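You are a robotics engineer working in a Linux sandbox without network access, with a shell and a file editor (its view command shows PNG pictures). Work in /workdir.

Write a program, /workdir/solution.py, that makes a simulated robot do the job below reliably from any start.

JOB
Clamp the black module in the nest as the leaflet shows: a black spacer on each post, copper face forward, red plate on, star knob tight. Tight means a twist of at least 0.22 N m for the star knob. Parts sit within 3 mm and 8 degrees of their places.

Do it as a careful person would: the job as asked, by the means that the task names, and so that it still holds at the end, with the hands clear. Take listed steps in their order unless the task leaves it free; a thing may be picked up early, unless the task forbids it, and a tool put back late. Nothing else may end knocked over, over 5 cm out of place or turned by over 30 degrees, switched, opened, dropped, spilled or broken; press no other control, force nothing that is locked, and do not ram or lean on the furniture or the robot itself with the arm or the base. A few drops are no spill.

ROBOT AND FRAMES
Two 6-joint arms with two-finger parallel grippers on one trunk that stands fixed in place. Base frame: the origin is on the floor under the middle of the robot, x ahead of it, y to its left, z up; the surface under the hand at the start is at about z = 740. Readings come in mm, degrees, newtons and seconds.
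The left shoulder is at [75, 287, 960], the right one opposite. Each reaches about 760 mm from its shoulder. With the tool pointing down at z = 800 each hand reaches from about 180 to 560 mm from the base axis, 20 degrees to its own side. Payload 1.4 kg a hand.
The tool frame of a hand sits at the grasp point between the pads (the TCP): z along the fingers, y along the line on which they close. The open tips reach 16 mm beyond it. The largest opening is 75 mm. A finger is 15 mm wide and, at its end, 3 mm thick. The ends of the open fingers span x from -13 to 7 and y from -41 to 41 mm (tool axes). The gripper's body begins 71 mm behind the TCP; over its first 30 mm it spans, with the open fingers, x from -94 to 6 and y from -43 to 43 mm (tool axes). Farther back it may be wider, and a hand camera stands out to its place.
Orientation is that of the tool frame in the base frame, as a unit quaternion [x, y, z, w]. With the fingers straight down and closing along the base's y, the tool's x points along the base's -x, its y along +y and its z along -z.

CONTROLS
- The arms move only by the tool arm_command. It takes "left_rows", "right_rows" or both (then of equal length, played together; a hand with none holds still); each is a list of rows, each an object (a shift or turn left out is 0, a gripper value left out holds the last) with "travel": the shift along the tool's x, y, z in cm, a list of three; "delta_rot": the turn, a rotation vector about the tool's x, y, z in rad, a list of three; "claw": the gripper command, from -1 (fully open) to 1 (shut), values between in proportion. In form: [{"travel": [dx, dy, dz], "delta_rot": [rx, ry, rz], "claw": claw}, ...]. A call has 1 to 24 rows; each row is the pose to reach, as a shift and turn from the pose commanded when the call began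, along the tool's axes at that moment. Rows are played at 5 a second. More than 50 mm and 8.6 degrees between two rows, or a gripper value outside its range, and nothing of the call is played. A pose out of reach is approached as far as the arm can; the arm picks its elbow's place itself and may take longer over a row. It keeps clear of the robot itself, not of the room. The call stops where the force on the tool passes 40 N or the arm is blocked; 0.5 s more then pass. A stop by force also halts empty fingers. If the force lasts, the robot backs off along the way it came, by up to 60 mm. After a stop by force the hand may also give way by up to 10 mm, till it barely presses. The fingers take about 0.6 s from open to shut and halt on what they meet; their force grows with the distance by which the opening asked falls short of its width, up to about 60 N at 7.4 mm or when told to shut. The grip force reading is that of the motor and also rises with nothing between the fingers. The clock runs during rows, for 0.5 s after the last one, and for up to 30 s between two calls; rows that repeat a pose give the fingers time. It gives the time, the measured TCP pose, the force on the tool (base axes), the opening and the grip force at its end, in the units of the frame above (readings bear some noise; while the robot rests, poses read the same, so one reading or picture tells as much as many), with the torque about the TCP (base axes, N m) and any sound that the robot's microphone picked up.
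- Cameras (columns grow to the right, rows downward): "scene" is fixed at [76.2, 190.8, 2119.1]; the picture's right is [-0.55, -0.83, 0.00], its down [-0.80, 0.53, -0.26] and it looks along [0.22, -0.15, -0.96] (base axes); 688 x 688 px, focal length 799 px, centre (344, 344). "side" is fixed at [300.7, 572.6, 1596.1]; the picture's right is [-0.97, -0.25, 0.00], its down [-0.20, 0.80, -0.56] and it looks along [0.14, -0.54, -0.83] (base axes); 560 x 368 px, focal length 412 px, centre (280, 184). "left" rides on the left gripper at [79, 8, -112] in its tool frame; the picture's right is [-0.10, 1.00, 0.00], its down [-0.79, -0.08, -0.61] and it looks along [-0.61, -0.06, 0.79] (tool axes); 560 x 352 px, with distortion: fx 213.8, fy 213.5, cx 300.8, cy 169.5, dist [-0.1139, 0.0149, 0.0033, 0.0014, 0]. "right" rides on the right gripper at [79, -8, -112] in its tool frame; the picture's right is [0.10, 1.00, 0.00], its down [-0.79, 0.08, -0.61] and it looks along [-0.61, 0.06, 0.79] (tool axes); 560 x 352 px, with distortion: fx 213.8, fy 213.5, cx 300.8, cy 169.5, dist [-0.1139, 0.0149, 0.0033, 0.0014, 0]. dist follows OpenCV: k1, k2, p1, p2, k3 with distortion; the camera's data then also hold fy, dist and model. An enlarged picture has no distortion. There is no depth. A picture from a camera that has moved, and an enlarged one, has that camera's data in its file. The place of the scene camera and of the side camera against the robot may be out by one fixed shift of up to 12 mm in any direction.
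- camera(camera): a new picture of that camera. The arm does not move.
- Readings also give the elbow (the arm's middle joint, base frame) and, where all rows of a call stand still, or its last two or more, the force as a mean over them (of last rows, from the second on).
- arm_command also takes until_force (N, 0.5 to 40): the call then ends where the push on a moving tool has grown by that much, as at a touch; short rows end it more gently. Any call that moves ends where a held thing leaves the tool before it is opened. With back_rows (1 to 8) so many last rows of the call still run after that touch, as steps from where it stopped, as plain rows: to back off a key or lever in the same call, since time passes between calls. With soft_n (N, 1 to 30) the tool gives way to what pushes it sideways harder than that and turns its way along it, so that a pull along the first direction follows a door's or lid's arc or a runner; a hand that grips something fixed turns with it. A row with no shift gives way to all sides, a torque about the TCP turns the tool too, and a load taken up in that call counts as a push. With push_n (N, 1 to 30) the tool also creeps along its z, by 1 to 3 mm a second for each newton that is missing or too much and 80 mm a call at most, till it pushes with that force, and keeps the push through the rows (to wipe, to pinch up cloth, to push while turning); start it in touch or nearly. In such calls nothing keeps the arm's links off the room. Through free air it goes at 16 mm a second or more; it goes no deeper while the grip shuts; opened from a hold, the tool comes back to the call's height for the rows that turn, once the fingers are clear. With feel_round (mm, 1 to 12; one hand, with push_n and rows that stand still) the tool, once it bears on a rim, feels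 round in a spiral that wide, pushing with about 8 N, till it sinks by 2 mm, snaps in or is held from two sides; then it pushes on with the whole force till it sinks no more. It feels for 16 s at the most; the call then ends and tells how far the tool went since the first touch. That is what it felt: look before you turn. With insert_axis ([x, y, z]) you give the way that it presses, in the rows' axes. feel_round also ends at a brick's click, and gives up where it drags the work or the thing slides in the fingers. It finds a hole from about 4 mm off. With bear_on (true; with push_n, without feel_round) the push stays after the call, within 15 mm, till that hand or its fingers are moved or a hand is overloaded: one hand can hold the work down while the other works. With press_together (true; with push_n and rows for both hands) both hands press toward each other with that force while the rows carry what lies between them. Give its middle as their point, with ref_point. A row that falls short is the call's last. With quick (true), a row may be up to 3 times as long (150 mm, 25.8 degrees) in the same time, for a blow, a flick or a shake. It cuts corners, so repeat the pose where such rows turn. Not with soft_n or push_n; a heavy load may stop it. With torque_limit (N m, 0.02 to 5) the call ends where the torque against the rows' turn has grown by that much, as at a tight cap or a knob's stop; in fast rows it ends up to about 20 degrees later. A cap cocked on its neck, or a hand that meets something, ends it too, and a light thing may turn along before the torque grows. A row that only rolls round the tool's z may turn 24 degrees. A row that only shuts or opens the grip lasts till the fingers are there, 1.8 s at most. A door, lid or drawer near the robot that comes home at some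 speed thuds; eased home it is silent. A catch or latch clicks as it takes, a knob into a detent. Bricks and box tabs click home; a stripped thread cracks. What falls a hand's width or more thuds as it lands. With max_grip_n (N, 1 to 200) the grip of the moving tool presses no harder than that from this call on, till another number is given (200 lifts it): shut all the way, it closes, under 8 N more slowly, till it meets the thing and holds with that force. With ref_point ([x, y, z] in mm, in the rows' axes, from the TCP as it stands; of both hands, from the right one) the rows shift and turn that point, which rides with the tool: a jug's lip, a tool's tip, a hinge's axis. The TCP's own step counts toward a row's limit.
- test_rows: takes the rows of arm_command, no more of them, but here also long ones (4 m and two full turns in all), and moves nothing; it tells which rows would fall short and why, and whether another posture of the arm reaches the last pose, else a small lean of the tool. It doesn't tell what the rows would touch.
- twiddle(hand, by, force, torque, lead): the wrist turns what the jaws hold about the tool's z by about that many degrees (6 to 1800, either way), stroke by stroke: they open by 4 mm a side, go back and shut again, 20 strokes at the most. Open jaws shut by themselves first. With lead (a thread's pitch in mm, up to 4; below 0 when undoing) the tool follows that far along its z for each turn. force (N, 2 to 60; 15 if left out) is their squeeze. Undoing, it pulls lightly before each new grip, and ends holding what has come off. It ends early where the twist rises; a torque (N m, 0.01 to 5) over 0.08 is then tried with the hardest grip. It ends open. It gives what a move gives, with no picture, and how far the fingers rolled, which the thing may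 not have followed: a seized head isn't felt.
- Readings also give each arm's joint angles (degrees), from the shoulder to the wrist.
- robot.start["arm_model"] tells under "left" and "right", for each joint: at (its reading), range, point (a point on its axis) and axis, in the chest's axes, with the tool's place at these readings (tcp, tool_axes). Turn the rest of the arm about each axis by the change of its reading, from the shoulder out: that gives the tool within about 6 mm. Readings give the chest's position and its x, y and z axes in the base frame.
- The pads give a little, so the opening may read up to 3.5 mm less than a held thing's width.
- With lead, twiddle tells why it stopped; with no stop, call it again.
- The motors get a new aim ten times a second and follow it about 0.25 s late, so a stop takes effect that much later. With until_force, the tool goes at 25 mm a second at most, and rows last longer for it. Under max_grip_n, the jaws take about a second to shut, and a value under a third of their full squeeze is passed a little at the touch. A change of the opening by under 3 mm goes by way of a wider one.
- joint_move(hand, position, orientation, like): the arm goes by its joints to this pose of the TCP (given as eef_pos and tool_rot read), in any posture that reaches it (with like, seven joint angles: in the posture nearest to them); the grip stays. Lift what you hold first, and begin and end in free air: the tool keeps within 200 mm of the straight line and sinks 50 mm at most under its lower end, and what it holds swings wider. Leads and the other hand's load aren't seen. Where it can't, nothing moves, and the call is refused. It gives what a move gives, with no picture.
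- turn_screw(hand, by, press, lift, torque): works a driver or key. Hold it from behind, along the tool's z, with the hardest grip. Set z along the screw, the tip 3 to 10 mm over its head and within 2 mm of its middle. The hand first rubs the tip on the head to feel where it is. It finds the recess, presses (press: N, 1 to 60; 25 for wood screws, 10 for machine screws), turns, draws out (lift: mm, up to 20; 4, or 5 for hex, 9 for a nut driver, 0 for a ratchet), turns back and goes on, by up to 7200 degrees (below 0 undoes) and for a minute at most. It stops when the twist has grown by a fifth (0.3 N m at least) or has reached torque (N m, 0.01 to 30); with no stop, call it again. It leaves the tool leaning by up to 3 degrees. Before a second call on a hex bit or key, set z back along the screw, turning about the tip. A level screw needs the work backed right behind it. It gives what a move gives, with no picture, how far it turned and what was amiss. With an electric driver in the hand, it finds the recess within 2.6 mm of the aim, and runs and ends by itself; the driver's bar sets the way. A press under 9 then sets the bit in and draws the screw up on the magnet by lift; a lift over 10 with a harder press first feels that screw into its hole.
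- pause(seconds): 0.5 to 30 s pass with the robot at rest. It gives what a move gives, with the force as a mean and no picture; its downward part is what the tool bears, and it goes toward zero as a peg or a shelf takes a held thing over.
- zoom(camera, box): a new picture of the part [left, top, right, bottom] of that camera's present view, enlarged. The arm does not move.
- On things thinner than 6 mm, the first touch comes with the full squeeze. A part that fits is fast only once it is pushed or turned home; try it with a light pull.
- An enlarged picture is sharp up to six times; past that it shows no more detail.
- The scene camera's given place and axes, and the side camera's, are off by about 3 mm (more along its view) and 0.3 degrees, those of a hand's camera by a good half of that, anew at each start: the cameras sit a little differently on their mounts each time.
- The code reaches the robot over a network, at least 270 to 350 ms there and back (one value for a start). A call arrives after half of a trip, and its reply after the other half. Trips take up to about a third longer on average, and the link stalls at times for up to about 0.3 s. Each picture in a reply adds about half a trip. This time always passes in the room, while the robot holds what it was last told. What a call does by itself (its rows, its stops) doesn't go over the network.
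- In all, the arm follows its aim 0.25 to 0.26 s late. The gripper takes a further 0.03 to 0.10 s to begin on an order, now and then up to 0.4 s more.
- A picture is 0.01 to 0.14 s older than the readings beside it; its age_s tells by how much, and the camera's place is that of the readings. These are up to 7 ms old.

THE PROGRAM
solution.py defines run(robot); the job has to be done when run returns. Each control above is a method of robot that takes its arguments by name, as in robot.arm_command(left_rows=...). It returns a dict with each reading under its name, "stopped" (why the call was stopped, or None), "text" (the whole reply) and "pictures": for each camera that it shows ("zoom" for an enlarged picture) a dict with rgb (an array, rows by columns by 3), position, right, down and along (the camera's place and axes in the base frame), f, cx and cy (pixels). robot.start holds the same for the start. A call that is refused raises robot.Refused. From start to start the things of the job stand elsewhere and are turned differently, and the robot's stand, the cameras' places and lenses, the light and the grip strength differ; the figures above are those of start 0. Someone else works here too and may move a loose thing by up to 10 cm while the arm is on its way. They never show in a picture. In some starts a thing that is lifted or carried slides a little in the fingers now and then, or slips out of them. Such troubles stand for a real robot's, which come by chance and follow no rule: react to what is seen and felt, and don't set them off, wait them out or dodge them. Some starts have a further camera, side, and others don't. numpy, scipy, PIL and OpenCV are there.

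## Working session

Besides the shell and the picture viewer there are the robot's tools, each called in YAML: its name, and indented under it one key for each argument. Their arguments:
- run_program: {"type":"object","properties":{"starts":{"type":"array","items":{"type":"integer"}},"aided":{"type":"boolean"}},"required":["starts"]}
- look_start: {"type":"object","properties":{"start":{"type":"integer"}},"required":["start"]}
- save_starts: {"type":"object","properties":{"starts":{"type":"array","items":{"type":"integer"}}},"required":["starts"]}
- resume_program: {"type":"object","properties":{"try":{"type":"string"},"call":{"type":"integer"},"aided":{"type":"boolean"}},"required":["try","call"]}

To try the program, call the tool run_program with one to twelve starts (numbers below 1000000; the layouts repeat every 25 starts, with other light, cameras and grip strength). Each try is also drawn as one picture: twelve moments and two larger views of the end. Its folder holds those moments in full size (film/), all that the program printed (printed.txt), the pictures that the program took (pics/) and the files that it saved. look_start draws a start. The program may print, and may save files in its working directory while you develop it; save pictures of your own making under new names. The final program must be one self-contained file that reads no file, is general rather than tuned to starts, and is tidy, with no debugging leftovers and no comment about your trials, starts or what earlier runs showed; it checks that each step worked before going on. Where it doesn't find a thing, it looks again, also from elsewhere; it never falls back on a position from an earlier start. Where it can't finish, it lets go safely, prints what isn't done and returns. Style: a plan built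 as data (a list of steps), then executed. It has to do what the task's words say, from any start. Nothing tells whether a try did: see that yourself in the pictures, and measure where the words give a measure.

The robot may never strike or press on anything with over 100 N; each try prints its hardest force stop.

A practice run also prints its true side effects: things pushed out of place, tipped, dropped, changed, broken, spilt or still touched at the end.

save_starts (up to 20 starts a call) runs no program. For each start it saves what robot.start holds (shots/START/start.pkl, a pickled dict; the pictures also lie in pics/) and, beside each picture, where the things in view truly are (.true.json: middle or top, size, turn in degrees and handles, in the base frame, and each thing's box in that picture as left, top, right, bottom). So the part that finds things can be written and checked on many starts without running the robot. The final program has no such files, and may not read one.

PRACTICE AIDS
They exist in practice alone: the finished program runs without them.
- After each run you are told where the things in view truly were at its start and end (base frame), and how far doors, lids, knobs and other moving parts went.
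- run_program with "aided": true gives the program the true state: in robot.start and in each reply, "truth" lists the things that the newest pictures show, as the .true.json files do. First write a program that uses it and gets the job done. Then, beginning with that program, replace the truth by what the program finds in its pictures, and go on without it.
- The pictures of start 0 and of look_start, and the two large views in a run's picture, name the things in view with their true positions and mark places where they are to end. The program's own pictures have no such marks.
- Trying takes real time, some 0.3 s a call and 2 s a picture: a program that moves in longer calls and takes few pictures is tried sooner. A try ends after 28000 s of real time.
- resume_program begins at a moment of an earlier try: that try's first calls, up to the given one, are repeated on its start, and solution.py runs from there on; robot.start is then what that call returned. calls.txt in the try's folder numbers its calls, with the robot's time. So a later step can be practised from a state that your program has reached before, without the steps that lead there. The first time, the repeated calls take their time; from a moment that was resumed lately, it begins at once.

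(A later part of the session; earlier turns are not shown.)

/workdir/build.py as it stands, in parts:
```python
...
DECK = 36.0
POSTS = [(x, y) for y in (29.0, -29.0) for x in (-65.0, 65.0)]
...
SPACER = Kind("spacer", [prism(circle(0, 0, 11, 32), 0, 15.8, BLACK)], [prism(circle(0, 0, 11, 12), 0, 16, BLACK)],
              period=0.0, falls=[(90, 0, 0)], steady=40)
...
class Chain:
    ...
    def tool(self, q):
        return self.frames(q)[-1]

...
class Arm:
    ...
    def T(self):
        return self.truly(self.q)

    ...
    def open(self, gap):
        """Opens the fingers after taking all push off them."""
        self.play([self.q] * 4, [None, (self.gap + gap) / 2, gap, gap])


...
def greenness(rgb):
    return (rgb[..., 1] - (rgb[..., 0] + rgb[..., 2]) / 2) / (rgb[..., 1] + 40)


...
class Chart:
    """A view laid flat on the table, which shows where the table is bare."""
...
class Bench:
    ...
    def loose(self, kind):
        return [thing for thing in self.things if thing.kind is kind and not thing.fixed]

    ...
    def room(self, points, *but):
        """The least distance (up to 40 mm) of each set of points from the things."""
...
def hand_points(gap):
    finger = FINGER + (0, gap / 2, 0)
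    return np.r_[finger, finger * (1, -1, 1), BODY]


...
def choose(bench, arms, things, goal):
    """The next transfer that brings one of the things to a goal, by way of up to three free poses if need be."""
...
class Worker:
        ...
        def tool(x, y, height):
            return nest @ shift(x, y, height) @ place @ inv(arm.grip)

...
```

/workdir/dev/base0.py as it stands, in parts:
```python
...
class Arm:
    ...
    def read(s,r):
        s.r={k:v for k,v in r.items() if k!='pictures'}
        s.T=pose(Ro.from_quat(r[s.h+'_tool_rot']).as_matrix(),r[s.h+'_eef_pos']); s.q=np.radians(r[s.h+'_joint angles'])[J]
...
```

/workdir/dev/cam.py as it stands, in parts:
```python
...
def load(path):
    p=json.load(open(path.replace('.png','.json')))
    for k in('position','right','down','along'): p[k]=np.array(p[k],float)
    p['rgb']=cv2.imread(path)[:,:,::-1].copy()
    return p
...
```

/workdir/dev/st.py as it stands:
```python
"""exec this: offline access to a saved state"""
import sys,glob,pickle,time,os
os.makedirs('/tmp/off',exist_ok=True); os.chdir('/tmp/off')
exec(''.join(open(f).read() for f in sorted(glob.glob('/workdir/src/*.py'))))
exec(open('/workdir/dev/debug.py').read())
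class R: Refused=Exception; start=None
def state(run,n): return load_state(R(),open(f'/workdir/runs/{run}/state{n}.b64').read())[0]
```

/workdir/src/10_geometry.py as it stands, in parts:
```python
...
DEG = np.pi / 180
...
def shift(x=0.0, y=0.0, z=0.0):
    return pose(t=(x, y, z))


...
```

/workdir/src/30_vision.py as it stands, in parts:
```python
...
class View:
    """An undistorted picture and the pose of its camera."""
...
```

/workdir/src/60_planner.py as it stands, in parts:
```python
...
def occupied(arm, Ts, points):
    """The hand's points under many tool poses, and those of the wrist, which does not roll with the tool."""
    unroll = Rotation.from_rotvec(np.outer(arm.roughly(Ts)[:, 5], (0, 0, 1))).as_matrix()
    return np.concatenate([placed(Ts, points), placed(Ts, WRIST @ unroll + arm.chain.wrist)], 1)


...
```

```bash
cd /workdir && for s in 46 71 96 40 65; do echo "== $s"; grep -E "hook|drawn|TROUBLE|transfer|SHORT" runs/045_start$s/log.txt | cut -c1-140 | awk '/hook/{p=1} p' | head -16; done
```

```text
== 46
[135] hook left inf [763.1 195.7 740. ]
[143] drawn [ 6.2 -0.4  4.6] [ 4.6 -1.6 -1. ]
[145] hook left inf [696.5 207.6 740. ]
[153] drawn [ 5.  -2.4  3.3] [ 5.2 -0.4 -1.3]
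[155] transfer spacer left False 27 38.76 [629.7 247.5 740. ] [ 0.  0. 10.]
[171] transfer spacer right True 27 19.04 [516. -40. 740.] [ 0.  0. 10.]
[178] TROUBLE put a spacer on post 4 the spacer is not where it was seen
[184] transfer spacer right True 20 21.99 [463.7 -35.6 740. ] [ 0.  0. 10.]
[210] transfer module right True 55 39.5 [463.4  24.2 740. ] [ 0.  0. 10.]
[220] TROUBLE put the module in its pocket, copper face forward the right arm stopped in row 6 (right hand): the held thing left the tool; t
[225] transfer module right True 55 39.49 [465.1  25.4 740. ] [ 0.  0. 10.]
[252] transfer plate right False 10 37.14 [ 571.6 -280.6  740. ] [ 0.  0. 10.]
[269] transfer plate right True 33 18.2 [ 468. -256.  740.] [ 0.  0. 10.]
[292] transfer knob right True 38 17.89 [ 488.3 -124.5  740. ] [ 0.  0. 10.]
== 71
[137] hook left inf [760.5 192.6 740. ]
[145] drawn [6.2 1.  4. ] [ 3.3 -0.8 -1.5]
[147] hook left inf [688.2 183.7 740. ]
[154] drawn [ 6.4 -1.4  3.5] [ 3.5 -0.2 -1.3]
[156] transfer spacer left False 27 38.46 [611.4 197.9 740. ] [ 0.  0. 10.]
[172] transfer spacer right True 20 19.02 [516. -40. 740.] [ 0.  0. 10.]
[199] transfer module right True 55 38.9 [460.6  22.5 740. ] [ 0.  0. 10.]
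[226] transfer plate right False 10 37.15 [ 567.1 -284.9  740. ] [ 0.  0. 10.]
[244] transfer plate right True 33 18.03 [ 468. -256.  740.] [ 0.  0. 10.]
[270] transfer knob right True 38 17.68 [ 485.9 -125.5  740. ] [ 0.  0. 10.]
== 96
[126] hook left inf [759.6 181.8 740. ]
[134] drawn [7.  0.5 5. ] [ 5.  -0.4 -1.6]
[136] hook left inf [690.3 178.9 740. ]
[144] drawn [ 6.1 -1.3  3.9] [ 3.2 -1.3 -1.1]
[146] transfer spacer left False 27 37.92 [615.3 195.2 740. ] [ 0.  0. 10.]
[162] transfer spacer right True 20 19.04 [516. -40. 740.] [ 0.  0. 10.]
[192] transfer module right True 55 38.71 [459.5  12.9 740. ] [ 0.  0. 10.]
[215] transfer plate right False 10 36.49 [ 564.9 -292.9  740. ] [ 0.  0. 10.]
[228] TROUBLE put the red plate on the right arm stopped in row 6 (right hand): the held thing left the tool; the commanded pose is now the 
[233] transfer plate right False 10 37.02 [ 566.9 -280.6  740. ] [ 0.  0. 10.]
[250] transfer plate right True 33 18.12 [ 516. -256.  740.] [ 0.  0. 10.]
[259] TROUBLE put the red plate on the right arm stopped in row 6 (right hand): the held thing left the tool; the commanded pose is now the 
[264] transfer plate right True 33 18.05 [ 509.  -259.7  740. ] [ 0.  0. 10.]
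[290] transfer knob right True 38 17.71 [ 483.5 -136.3  740. ] [ 0.  0. 10.]
== 40
[118] hook left 32.92 [666.5 306.  740. ]
[125] drawn [ 6.6 -0.2  4.1] [ 2.4 -0.6 -1.4]
[127] transfer spacer left True 20 17.44 [593.4 309.9 740. ] [ 0.  0. 10.]
[152] transfer module left True 10 20.08 [490.9 226.2 740. ] [ 0.  0. 10.]
[180] transfer plate right True 20 20.86 [ 515.9 -254.7  740. ] [ 0.  0. 10.]
[211] transfer knob left True 20 11.08 [ 348.8 -145.   740. ] [ 0.  0. 10.]
== 65
[114] hook left 37.64 [674.6 303.2 740. ]
[121] drawn [ 7.  -1.   4.5] [ 2.6  0.1 -1.6]
[123] transfer spacer left True 20 17.38 [602.6 316.5 740. ] [ 0.  0. 10.]
[150] transfer module left True 10 19.92 [499.8 225.4 740. ] [ 0.  0. 10.]
[177] transfer plate right True 20 19.82 [ 523.5 -253.3  740. ] [ 0.  0. 10.]
[220] transfer knob left True 20 11.09 [ 359.4 -144.5  740. ] [ 0.  0. 10.]
[296] TROUBLE set the star knob on the stud the knob does not go down onto its place
[302] transfer knob left True 27 12.73 [ 360.5 -146.8  740. ] [ 0.  0. 10.]
```

save_starts:
  starts: [121]

```text
shots/121: start.pkl, pics/000_scene.true.json, pics/000_right.true.json, pics/000_left.true.json, pics/000_side.true.json
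```

```bash
cd /workdir && export OMP_NUM_THREADS=1 && cat > /tmp/a.py <<'E'
exec(open('/workdir/dev/st.py').read())
import re
rows=[]
for d in sorted(glob.glob('/workdir/runs/0[234]*')):
    st=sorted(glob.glob(d+'/state*.b64'),key=lambda f:int(re.findall(r'state(\d+)',f)[0]))
    if len(st)<2: continue
    try: s=pickle.loads(zlib.decompress(base64.b64decode(open(st[1]).read())))
    except Exception as e: continue
    if not len(s['spots']): continue
    p=s['spots'][:,:2]-s['things'][0][1][:2,3]; rows.append((round(p[:,0].min()),round(p[:,1].min()),round(p[:,1].max()),d[-12:]))
rows.sort(); print(len(rows)); print(rows[:12]); print(rows[-5:]); print(np.percentile([r[1] for r in rows],[0,5,50,95,100]),np.percentile([r[2] for r in rows],[0,5,50,95,100]))
E
python3 /tmp/a.py
```

```text
73
[(-353, -518, 370, '045_start121'), (-197, -500, 532, '/026_start85'), (-153, -352, 344, '029_start101'), (-149, -359, 361, '029_start113'), (-149, -359, 361, '030_start113'), (-145, -362, 358, '032_start133'), (-143, -352, 368, '/040_start15'), (-143, -352, 368, '/044_start15'), (-143, -348, 300, '/025_start79'), (-143, -320, 352, '035_start138'), (-141, -355, 365, '/026_start75'), (-141, -355, 365, '/027_start75')]
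[(-126, -358, 362, '/025_start82'), (-126, -355, 365, '/026_start76'), (-124, -350, 370, '/021_start53'), (-124, -350, 370, '/025_start53'), (-123, -354, 366, '029_start111')]
[-518.  -369.  -357.  -343.2 -320. ] [300.  311.4 362.  373.  532. ]
```

```bash
cd /workdir && export OMP_NUM_THREADS=1 && sed -n 1,191p src/30_vision.py | sed -n 1,75p; ls shots | tr '\n' ' '; cat > dev/chart.py <<'E'
exec(open('/workdir/dev/st.py').read())
ims=[]
for a in sys.argv[1:]:
    s,cam=(a+':scene').split(':')[:2]; st=pickle.load(open(f'/workdir/shots/{s}/start.pkl','rb')); c=Chart(View(st['pictures'][cam]))
    im=np.clip(c.rgb,0,255).astype(np.uint8); m=im.copy(); m[c.bare]=(0,200,0); m[c.top&~c.bare]=m[c.top&~c.bare]//2+(120,0,0)
    ims.append(np.hstack([im[::-1,::-1],m[::-1,::-1]]))
cv2.imwrite('/tmp/m.png',np.vstack(ims)[:,:,::-1])
E
python3 dev/chart.py 121
```

```text
# ---------------------------------------------------------------- fitting shapes to pictures

class View:
    """An undistorted picture and the pose of its camera."""

    def __init__(self, picture, T=None):
        self.rgb = np.asarray(picture["rgb"], np.float32)
        self.f, self.centre = float(picture["f"]), np.array([picture["cx"], picture["cy"]], float)
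        self.size = np.array(self.rgb.shape[1::-1])
        axes = np.array([picture["right"], picture["down"], picture["along"]], float).T
        self.given = pose(Rotation.from_matrix(axes).as_matrix(), picture["position"])
        self.T = self.given if T is None else T

    def project(self, points):
        local = apply(inv(self.T), points)
        return self.centre + self.f * local[..., :2] / np.maximum(local[..., 2:], 1e-3)

    def rays(self, pixels):
        flat = (np.asarray(pixels, float) - self.centre) / self.f
        return np.concatenate([flat, np.ones_like(flat[..., :1])], -1) @ self.T[:3, :3].T

    def inside(self, pixels, margin=0):
        return ((pixels > margin) & (pixels < self.size - margin)).all(-1)

    def sample(self, pixels, image=None):
        grid = (np.asarray(pixels) - 0.5).astype(np.float32)
        flat = grid.reshape(-1, grid.shape[-2], 2)
        out = cv2.remap(self.rgb if image is None else image, flat[..., 0], flat[..., 1],
                        cv2.INTER_LINEAR, borderMode=cv2.BORDER_REPLICATE)
        return out.reshape(grid.shape[:-1] + out.shape[2:])

    def cast(self, pixels, scene):
        """Colour, depth and solid that each pixel should show; a scene lists (solids, pose)."""
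        rays, eye = self.rays(pixels), self.T[:3, 3]
        colour, depth = np.full(len(rays), GREEN), np.full(len(rays), np.inf)
        owner = np.full(len(rays), -1)
        count = 0
        for solids, T in scene:
            local_eye, local_rays = apply(inv(T), eye), rays @ T[:3, :3]
            for solid in solids:
                d = solid.depth(local_eye, local_rays)
                nearer = d < depth
                colour[nearer], depth[nearer], owner[nearer] = solid.colour, d[nearer], count
                count += 1
        return colour, depth, owner


def chroma(rgb):
    total = rgb[..., :1] + rgb[..., 1:2] + rgb[..., 2:]
    return (rgb - total / 3) / (total + 30)


def edge_keys(colour_a, colour_b):
    """Weights on (log brightness, chroma) that make the step from colour a to b about +1."""
    step = chroma(TYPICAL_RGB[colour_b]) - chroma(TYPICAL_RGB[colour_a])
    keys = np.c_[np.zeros(len(step)), step / np.maximum((step ** 2).sum(1, keepdims=True), 1e-9)]
    dark = (colour_a == BLACK) | (colour_b == BLACK)
    keys[dark] = 0
    keys[dark, 0] = np.where(colour_a[dark] == BLACK, 1, -1)
    return keys


def features(rgb):
    light = np.maximum(np.maximum(rgb[..., :1], rgb[..., 1:2]), rgb[..., 2:])
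    return np.concatenate([np.log(light + 25), chroma(rgb)], -1)


class Outline:
    """Points on the edges of a body where a view should show a change of colour."""

    def __init__(self, view, solids, T, others, spacing=5.0, margin=4.0):
        ends = np.concatenate([s.edges for s in solids])
        owner = np.concatenate([[i] * len(s.edges) for i, s in enumerate(solids)])
        ahead = (apply(inv(view.T) @ T, ends)[..., 2] > 20).all(1)
0 1 10 11 12 121 13 14 15 16 17 18 19 2 20 21 22 23 24 3 4 5 6 7 8 9 
```

View /tmp/m.png

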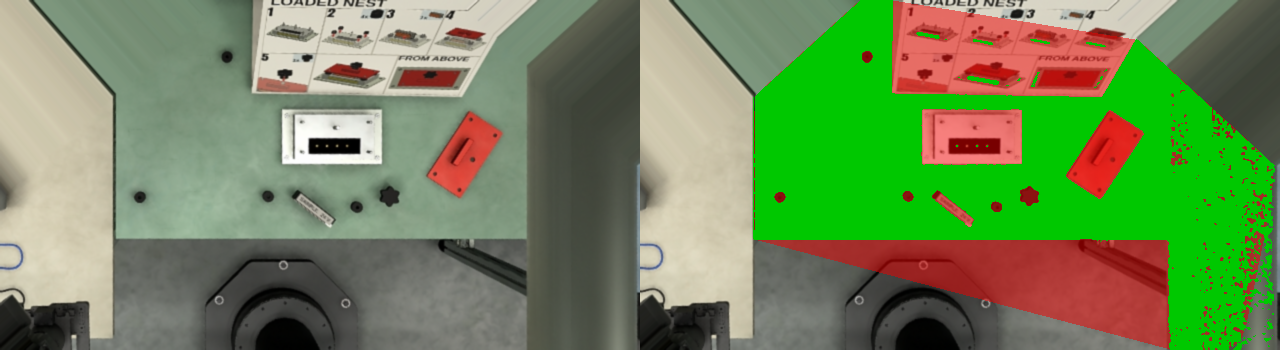

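```bash
cd /workdir && export OMP_NUM_THREADS=1 && echo "setting depths:"; cat runs/0[234]*/log.txt 2>/dev/null | awk '$2=="setting"{c[$3]++} END{for(k in c) print k,c[k]}'; grep -H "setting 1[27]" runs/0[234]*/log.txt | cut -c1-100 | head; cat > /tmp/a.py <<'E'
exec(open('/workdir/dev/st.py').read())
st=pickle.load(open('/workdir/shots/121/start.pkl','rb')); c=Chart(View(st['pictures']['scene'])); g=greenness(c.rgb)
np.set_printoptions(precision=2); print(g[110:200:20,100:640:36]); print(c.rgb[130,100:640:72].round())
for run,n in(('045_start40',None),('045_start65',None)):
    import re
    n=[int(l[1:].split(']')[0]) for l in open(f'/workdir/runs/{run}/log.txt') if 'STEP 4' in l][0]
    w=state(run,n); b=w.bench; th=b.loose(SPACER)[0]; t=choose(b,w.arms,[th],b.nest.T@shift(*POSTS[3],DECK)); tool=th.T@t.grip
    print(run,t.cost,np.arccos(-tool[2,2])/DEG,[b.room(occupied(t.arm,(shift(z=h)@tool)[None],hand_points(g)),th).round(1) for h in(0,25,50,85) for g in(33,53)])
E
python3 /tmp/a.py; awk '/STEP 7/{p=1} /STEP 8/{p=0} p' runs/045_start65/log.txt | grep -E "above|trimmed|down|wiggled|seen|held|shut" | cut -c1-90 | head -70
```

```text
setting depths:
2 76
5 8
7 46
12 4
17 1
runs/027_start102/log.txt:[217] setting 12 -6.83 [-1.6 -1.6  3.7]
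runs/027_start75/log.txt:[367] setting 12 -5.59 [-0.8  2.1  6.2]
runs/033_start137/log.txt:[224] setting 12 -5.72 [-3.9  0.4  5.2]
runs/045_start121/log.txt:[162] setting 12 -13.28 [ 0.6 -0.3  2.7]
runs/045_start121/log.txt:[163] setting 17 -19.12 [-1.   1.   1.1]
[[ 0.07  0.09  0.1   0.1   0.08  0.08  0.08  0.08  0.08  0.08  0.08  0.08  0.04  0.04  0.04]
 [ 0.07  0.13  0.13  0.13  0.13  0.12  0.02  0.13  0.13  0.12  0.12  0.12  0.04  0.04  0.04]
 [ 0.07  0.12  0.13  0.13  0.01  0.13  0.13  0.12  0.13  0.12  0.12  0.05  0.04  0.04  0.04]
 [ 0.07  0.13 -0.57 -0.17  0.14  0.13  0.14  0.13  0.13  0.12  0.12  0.12  0.04  0.04  0.04]
 [ 0.07  0.12 -0.62  0.12  0.13  0.02  0.01  0.01  0.12  0.13  0.13  0.13  0.04  0.04  0.04]]
[[ 85.  89.  74.]
 [130. 155. 130.]
 [133. 157. 132.]
 [180. 176. 165.]
 [134. 160. 134.]
 [156. 184. 156.]
 [196. 189. 164.]
 [218. 212. 185.]]
045_start40 23.90773037927943 32.99999999999999 [array([6.6]), array([3.4]), array([6.4]), array([1.5]), array([5.8]), array([0.5]), array([5.]), array([-1.4])]
045_start65 27.638546132550402 32.99999999999999 [array([3.6]), array([-2.7]), array([3.9]), array([-2.6]), array([4.]), array([-2.1]), array([4.5]), array([-1.7])]
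[232] shut [-0.3  0.4 -1.7  0.   0.  -0.1] 35.2
[235]  fit 84 sight_held 0.14 10 [ 0.3  0.4  0.   0.1 -0.   0. ]
[235]  fit 85 sight_held 1.0 63 [ 1.   0.4  4.3  0.1 -0.4  0. ]
[239] above [-1.4 -1.2 14.8] [0. 0.]
[241] trimmed [ 0.3  0.5 16.5]
[242] down [1.  0.5 9.3] [ 5.6 -3.5  6.1]
[243] wiggled [1.4 0.5 8.9] [-4.2  3.8  3.5]
[244]  fit 88 sight_held 0.68 41 [ 0.2  0.6 -0.1  0.  -0.1  0.1]
[244]  fit 89 sight_held 1.0 60 [ 0.5  1.  -0.3  0.2 -0.1  0.2]
[244] seen [0.8 1.4 8.6] [-4.2  3.8  3.5]
[246]  fit 90 sight_held 0.98 60 [-0.4 -0.2 -0.5 -0.1  0.2  0. ]
[250] above [-0.3 -0.3 16.6] [-0.5 -0.2]
[250] trimmed [ 0.1 -0.1 16.6]
[251] down [0.2 0.8 9.6] [ 5.5 -4.2  5.2]
[252] wiggled [0.6 0.7 9.2] [-5.5  2.2  2.2]
[253]  fit 93 sight_held 1.0 57 [ 0.1  0.3 -0.5  0.  -0.   0. ]
[253] seen [0.4 0.9 8.7] [-5.5  2.2  2.2]
[255]  fit 94 sight_held 1.0 60 [-0.2  0.1 -0.  -0.   0.1  0. ]
[259] above [-1.9 -1.3 14.3] [ 1.2 -0.6]
[261] trimmed [ 0.2 -0.2 16.4]
[262] down [2.1 0.4 9.8] [ 4.1 -2.4  5.1]
[263] wiggled [2.5 0.9 9.6] [-3.2  2.   4.1]
[264]  fit 97 sight_held 1.0 60 [ 0.3  0.1 -0.3 -0.   0.   0. ]
[264] seen [2.5 1.2 9.4] [-3.2  2.   4.1]
[266]  fit 98 sight_held 0.98 63 [ 0.  -0.2 -0.3 -0.1  0.   0. ]
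[269] above [-0.2 -1.1 17.6] [-2.5 -0.8]
[270] trimmed [ 0.4 -0.6 17.7]
[271] down [-1.4 -0.7  8.4] [-2.9  2.4  3.1]
[272] wiggled [-1.2 -0.   8.3] [-8.2  3.1  1.8]
[273]  fit 101 sight_held 1.0 62 [ 0.3  0.2 -0.3 -0.  -0.1  0. ]
[273] seen [-1.2  0.3  8. ] [-8.2  3.1  1.8]
[275]  fit 102 sight_held 1.0 62 [-0.  -0.  -0.3 -0.   0.   0. ]
[278] above [ 0.2  1.1 16.5] [-0.9  1.3]
[280] trimmed [-0.5  0.2 17.4]
[281] down [1.  2.  9.5] [-0.7  1.   4.6]
[282] wiggled [1.3 2.4 9.6] [-0.4  1.4  2.8]
[283]  fit 105 sight_held 1.0 56 [ 0.  -0.1 -0.4 -0.1 -0.   0. ]
[283] seen [1.4 2.4 9.2] [-0.4  1.4  2.8]
[285]  fit 106 sight_held 1.0 61 [-0.   0.2 -0.3  0.   0.   0. ]
[289] above [-0.8 -3.2 16.1] [-1.4 -2.4]
[292] trimmed [-0.2  0.3 15.6]
[293] down [-0.5 -0.3  8.4] [ 3.5 -2.3  5.1]
[294] wiggled [ 0.4 -0.6  7.9] [-1.5  1.1  3.8]
[295]  fit 109 sight_held 0.95 54 [ 0.2  0.9 -0.1  0.1 -0.2  0.1]
[295]  fit 110 sight_held 1.0 63 [ 0.4  1.  -0.2  0.1 -0.3  0.2]
[295] seen [-0.2  0.2  7.7] [-1.5  1.1  3.8]
[296] TROUBLE set the star knob on the stud the knob does not go down onto its place
[312] shut [-0.9 -0.1 -1.2  0.1 -0.  -0.2] 35.7
[315]  fit 114 sight_held 0.9 74 [-2.7 -0.  -2.4 -0.   0.1  0. ]
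[315]  fit 115 sight_held 0.94 83 [-2.9  0.  -2.3 -0.1 -0.5  0.2]
[319] above [-1.6  0.3 15.3] [0. 0.]
[322] trimmed [ 0.2  0.4 17.2]
[323] down [0.8 1.3 8.2] [ 3.  -2.   5.2]
[324] wiggled [3.2 3.1 8.5] [-3.6  1.6  3.2]
[325]  fit 118 sight_held 0.95 79 [-0.4  0.7 -0.4  0.1 -0.4  0.1]
[325] seen [2.4 3.2 8. ] [-3.6  1.6  3.2]
[327]  fit 119 sight_held 0.95 78 [ 0.1  0.1 -0.5 -0.1 -0.1  0.1]
[331] above [-3.  -1.3 15.2] [-0.4 -0.7]
[333] trimmed [ 0.6  0.2 16.8]
[334] down [0.6 1.3 9.1] [ 2.6 -1.7  4.4]
[335] wiggled [2.1 3.6 8.7] [-2.5  1.4  2.9]
[336]  fit 122 sight_held 0.96 80 [ 0.1 -0.1 -0.6 -0.1 -0.1  0.1]
[336] seen [2.3 3.7 8.1] [-2.5  1.4  2.9]
[338]  fit 123 sight_held 0.93 78 [ 0.8  0.2  0.8 -0.  -0.1  0. ]
[338]  fit 124 sight_held 0.94 81 [ 1.1  0.1  0.7 -0.  -0.3  0.1]
[341] above [-0.6  0.2 17.6] [ 1.1 -1.3]
[344] trimmed [ 0.1  0.8 18.9]
[345] down [ 2.6 -0.2  8.8] [ 0.9 -1.8  3.7]
[346] wiggled [3.6 2.3 8.7] [-3.2  1.2  2.6]
[347]  fit 127 sight_held 0.92 73 [ 0.4  0.2 -0.3  0.  -0.1  0. ]
```

```bash
cd /workdir; ls; wc -l src/*.py; diff -rq src /tmp/src_044
```

```text
build.py
dev
pics
runs
shots
solution.py
src
start0
   89 src/10_geometry.py
   73 src/20_shapes.py
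  133 src/25_parts.py
  191 src/30_vision.py
  266 src/40_arm.py
  243 src/50_bench.py
  237 src/60_planner.py
  464 src/70_skills.py
   44 src/80_plan.py
 1740 total
```

```bash
cd /workdir; cat src/50_bench.py
```

```text
# ---------------------------------------------------------------- what stands where

ASKEW = np.c_[np.r_[[(0, 0)], circle(0, 0, 13, 6), circle(0, 0, 28, 12)], np.zeros(19)]


class Thing:
    def __init__(self, kind, T, fixed=False):
        self.kind, self.T, self.fixed = kind, T, fixed

    def cage(self, margin, T=None):
        """Points that enclose it with a margin."""
        low, high = self.kind.corners.min(0) - margin, self.kind.corners.max(0) + margin
        return apply(self.T if T is None else T, list(itertools.product(*zip(low, high))))


def on_table(T):
    return upright(T[0, 3], T[1, 3], TABLE_Z, yaw_of(T))


def lengthwise(points):
    """A pose on the table in the middle of these points, with x along them and to the right."""
    along = np.linalg.eigh(np.cov(points[:, :2].T))[1][:, 1]
    return upright(*points.mean(0)[:2], TABLE_Z, np.arctan2(along[1], along[0]) % np.pi - np.pi)


def along_sight(view, kind, T, rise):
    """A pose that looks much the same in the view but lies higher by rise."""
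    ray = apply(T, kind.middle) - view.T[:3, 3]
    return shift(*ray * rise / ray[2]) @ T


def greenness(rgb):
    return (rgb[..., 1] - (rgb[..., 0] + rgb[..., 2]) / 2) / (rgb[..., 1] + 40)


def right_way_round(view, T, others):
    """A plate's pose or its half turn, whichever has the stud's hole where the picture shows no red."""
    def openness(turned):
        pixels = view.project(apply(turned, [(x, y, 3) for x, y in circle(*STUD, 1.5, 8)]))
        shown = view.inside(pixels) & (view.cast(pixels, others)[1] > apply(inv(view.T) @ turned, (0, 0, 0))[2] - 20)
        return ((greenness(view.sample(pixels[None])[0]) + 0.25).clip(-0.25, 0.25) * shown).sum()
    return max((T, T @ upright(0, 0, 0, np.pi)), key=openness)


class Chart:
    """A view laid flat on the table, which shows where the table is bare."""
    CELL = 2.0

    def __init__(self, view, hidden_by=()):
        self.view = view
        x, y = np.meshgrid(np.arange(180, 880, self.CELL), np.arange(-640, 640, self.CELL), indexing="ij")
        self.points = np.stack([x, y, np.full_like(x, TABLE_Z + 10)], -1)
        self.pixels = view.project(self.points)
        self.seen = view.inside(self.pixels, 2)
        self.seen[self.seen] = np.isinf(view.cast(self.pixels[self.seen], hidden_by)[1])
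        self.rgb = cv2.GaussianBlur(view.sample(self.pixels), (0, 0), 0.7)
        green = greenness(self.rgb)
        surely = self.seen & (green > 0.07) & (self.rgb[..., 1] > self.rgb[..., 2] * 1.08)
        if surely.sum() < 2000:
            raise Trouble("the green table is not in view")
        self.bare = (self.seen & (green > 0.5 * np.median(green[surely])) & (self.rgb[..., 1] > self.rgb[..., 2])
                     & (self.rgb[..., 1] > 0.45 * np.median(self.rgb[surely, 1])))
        light = self.rgb.max(-1)
        self.dark = light < 0.4 * np.median(self.rgb[surely, 1])
        self.reddish = self.rgb[..., 0] > 1.3 * self.rgb[..., 1] + 5
        patches = label(binary_opening(self.bare, iterations=3))[0]
        table = patches == np.bincount(patches[patches > 0]).argmax()
        outline = cv2.convexHull(cv2.findNonZero(table.astype(np.uint8)))
        self.top = cv2.fillConvexPoly(np.zeros(x.shape, np.uint8), outline, 1) > 0

    def colours(self, scene):
        """The colour that a scene should give each cell."""
        colours = np.full(self.top.shape, GREEN)
        colours[self.top] = self.view.cast(self.pixels[self.top], scene)[0]
        return colours

    def blobs(self, mask, least):
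        """The patches of a mask with at least this area, largest first."""
        patches = label(binary_opening(mask & self.top & self.seen, iterations=2))[0]
        areas = np.bincount(patches.ravel())[1:] * self.CELL ** 2
        return [patches == i + 1 for i in np.argsort(-areas) if areas[i] >= least]


class Bench:
    """The things found so far and the room that they leave."""

    def __init__(self):
        self.things, self.nest, self.leaflet = [], None, None
        self.spots, self.fallen = np.zeros((0, 3)), {}

    def lose(self, thing, T):
        """Gives up a part that was last at pose T, and may have fallen anyhow."""
        self.things.remove(thing)
        self.fallen[thing.kind] = apply(T, thing.kind.middle)

    def may_lie_askew(self, kind):
        return kind in self.fallen and kind in (MODULE, PLATE)

    def loose(self, kind):
        return [thing for thing in self.things if thing.kind is kind and not thing.fixed]

    def missing(self):
        return [kind for kind, count in NEEDED.items() if sum(thing.kind is kind for thing in self.things) < count]

    def scene(self, *but):
        return [(thing.kind.solids, thing.T) for thing in self.things if thing not in but]

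    def room(self, points, *but):
        """The least distance (up to 40 mm) of each set of points from the things."""
        flat = np.ascontiguousarray(np.reshape(points, (-1, 3)).T)
        out = np.full(flat.shape[1], 40.0)
        for thing in self.things + [Thing(TRUNK, np.eye(4))]:
            if thing not in but:
                corners = apply(thing.T, thing.kind.corners)
                low, high = corners.min(0)[:, None] - 40, corners.max(0)[:, None] + 40
                near = np.flatnonzero(((flat > low) & (flat < high)).all(0))
                for solid in thing.kind.bulk if len(near) else ():
                    planes = solid.planes @ inv(thing.T)
                    out[near] = np.minimum(out[near], (planes[:, :3] @ flat[:, near] + planes[:, 3:]).max(0))
        return out.reshape(points.shape[:-1]).min(-1)

    def bears(self, kind, T):
        """Whether a part could lie still at this pose: flat on the table, or else on another thing."""
        lowest = kind.heights(T).min() - TABLE_Z
        if tilt_of(T @ inv(kind.rest(T))) < 5 * DEG and abs(lowest) < 12:
            return self.room(apply(T, [kind.middle]), *self.loose(kind)) > 3
        points = apply(T, filled(kind.bulk, 8))
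        now, lower = self.room(np.array([points, points - (0, 0, 12)]), *self.loose(kind))
        return lowest > -10 and now > -8 and lower < min(now, 4)

    def match(self, view, kind, guess, yaws, reach, others, askew=False):
        """The best fit of a kind that lies within reach (mm) of a guess, turned by one of the yaws (degrees)."""
        pixels = int(reach * view.f / max(apply(inv(view.T), guess[:3, 3])[2], 50)) + 2
        coarse = [(0, 0, yaw) for yaw in (yaws if kind.shows_yaw(guess) else [0])]
        fine = ASKEW if askew else coarse if kind is SPACER else [(0, 0, yaw) for yaw in (-3, -1.5, 0, 1.5, 3)]
        found = guess
        for turns, far in ((coarse, pixels), (fine, 8 + pixels // (2 if askew else 16))):
            found = sweep(view, kind.solids, [kind.turned(found, turn) for turn in turns], others, far)
            found = along_sight(view, kind, found, apply(guess, kind.middle)[2] - apply(found, kind.middle)[2])
        if askew:
            return Fit([view], kind.solids, found, spread(10, 10), others, (16, 12, 8, 5, 3, 3))
        sigma = spread((8, 8, 2.5), (0.5, 0.5, 6 if kind.shows_yaw(guess) else 0.01))
        return Fit([view], kind.solids, found, sigma, others, axes=kind.footing(found))

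    def locate(self, view, kind, guess, yaws, reach, others, trust=1.0):
        """The best match of a part, either way round, and how well the picture's colours agree with it.

        The way round that was guessed is kept unless the other matches more than trust times as well.
        """
        def scored(fit, weight):
            agrees = agreement(view, kind.solids, fit.T, others)
            return weight * fit.merit * agrees ** 4, fit, agrees

        ways = [(guess, trust)]
        if kind is MODULE or kind is KNOB and tilt_of(guess) > 1:
            ways.append((kind.turned(guess, (0, 0, 180)), 1.0))
        matches = [scored(self.match(view, kind, T, yaws, reach, others), weight) for T, weight in ways]
        if self.may_lie_askew(kind) and not any(fit.share > 0.9 and fit.count > 40 for _, fit, _ in matches):
            for (T, weight), lowest in itertools.product(ways, TABLE_Z + np.arange(0, STUD_TOP, 12)):
                T = kind.footing(T) @ kind.rest(T)
                T = along_sight(view, kind, T, lowest - kind.heights(T).min())
                if self.room(apply(T, filled(kind.bulk, 12)), *self.loose(kind)) < reach / 2:
                    fit = self.match(view, kind, T, yaws, reach, others, askew=True)
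                    matches += [scored(fit, 0.8 * weight)] * int(self.bears(kind, fit.T))
        _, fit, agrees = max(matches, key=lambda match: match[0])
        if kind is PLATE:
            fit = Fit([view], kind.solids, right_way_round(view, fit.T, others), spread(3, (0.5, 0.5, 2)), others)
        return fit, agrees

    def find_nest(self, chart, closer, hidden_by):
        """Finds the nest by its dark pocket, and the leaflet behind it."""
        blobs = [blob for blob in chart.blobs(chart.dark, 1500) if blob.sum() * chart.CELL ** 2 < 5000]
        for blob in sorted(blobs, key=lambda blob: chart.bare[binary_dilation(blob, iterations=4)].mean()):
            guess = lengthwise(chart.points[blob]) @ shift(y=18)
            view = closer(Thing(NEST, guess).cage(30))
            fit = self.match(view, NEST, guess, range(-6, 7, 4), 25, hidden_by)
            if fit.share < 0.7:
                fit = Fit([view], NEST.solids, fit.T, spread(20, 4), hidden_by, (16, 10, 6, 3, 3))
            if fit.share > 0.6 and fit.count > 60:
                self.nest = Thing(NEST, on_table(fit.T), fixed=True)
                self.things.append(self.nest)
                fits = [self.match(chart.view, LEAFLET, self.nest.T @ shift(x, 85), range(-15, 16, 5), 45, self.scene())
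                        for x in range(-160, 161, 80)]
                self.leaflet = Thing(LEAFLET, on_table(max(fits, key=lambda fit: fit.count).T), fixed=True)
                self.things.append(self.leaflet)
                return

    def identify(self, view, points, red):
        """The part that best explains these points of a chart, or None."""
        guess, others = lengthwise(points), self.scene()
        extent = np.linalg.norm(points - points.mean(0), axis=1).max()
        found = []
        for kind in [PLATE] if red else [SPACER, KNOB, MODULE]:
            fallen = kind in self.fallen and kind in self.missing()
            if kind.radius > 1.6 * extent + 4 and not (red or fallen) or self.fallen and kind not in self.missing():
                continue
            yaws = range(0, 60, 10) if kind is KNOB else range(-18, 19, 6)
            reach = np.clip(extent - kind.radius, 0, 60) + 16
            if fallen:
                yaws, reach = range(-90, 90, 9), reach + kind.radius / 2
            for rest in kind.rests if fallen else kind.rests[:1]:
                fit, agrees = self.locate(view, kind, guess @ rest, yaws, reach, others)
                T = kind.settled(fit.T)
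                if fit.share > (0.65 if fallen else 0.5) and fit.count >= 12 and agrees > 0.8 and self.bears(kind, T):
                    found.append((fit.merit * agrees ** 4, Thing(kind, T)))
        return max(found, key=lambda item: item[0])[1] if found else None

    def survey(self, view, closer, hidden_by=()):
        """Adds the things that a view shows on the table; closer gives an enlarged view of some points."""
        chart = Chart(view, hidden_by)
        if self.nest is None:
            self.find_nest(chart, closer, hidden_by)
        if self.nest is None:
            return
        if not len(self.spots):
            self.spots = chart.points[::12, ::12][binary_erosion(chart.top, iterations=30)[::12, ::12]]
        for thing in [thing for thing in self.things if not thing.fixed]:
            shown = (chart.colours([(thing.kind.solids, thing.T)]) != GREEN) & chart.seen
            if shown.any() and chart.bare[shown].mean() > 0.5:
                self.things.remove(thing)
        across, behind, _ = np.moveaxis(apply(inv(self.leaflet.T), chart.points), -1, 0)
        done = behind > np.where(np.abs(across) < 213, 60, 200)
        for _ in range(14):
            expected = chart.colours(self.scene())
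            known = binary_dilation(expected != GREEN, iterations=3)
            if any(map(self.may_lie_askew, self.missing())):
                known &= ~(chart.reddish & (expected <= BLACK) | chart.dark & (expected <= GREY))
            blobs = [blob for blob in chart.blobs(~chart.bare & ~known & ~done, 110)
                     if (chart.bare | known)[binary_dilation(blob, iterations=4) & ~blob].mean() > 0.5]
            if not blobs or self.fallen and not self.missing():
                return
            falls = [self.fallen[kind] for kind in self.missing() if kind in self.fallen]
            blob = min(blobs, key=lambda blob: norm(chart.points[blob].mean(0) - falls[0]) if falls else 0)
            points, red = chart.points[blob], np.median(greenness(chart.rgb[blob])) < -0.35
            margin = 50 if falls else 25
            enlarged = closer(np.r_[points + (margin, margin, 30), points - (margin, margin, 10)])
            thing = self.identify(enlarged, points, red)
            if thing is not None:
                self.things.append(thing)
            else:
                done |= blob
```

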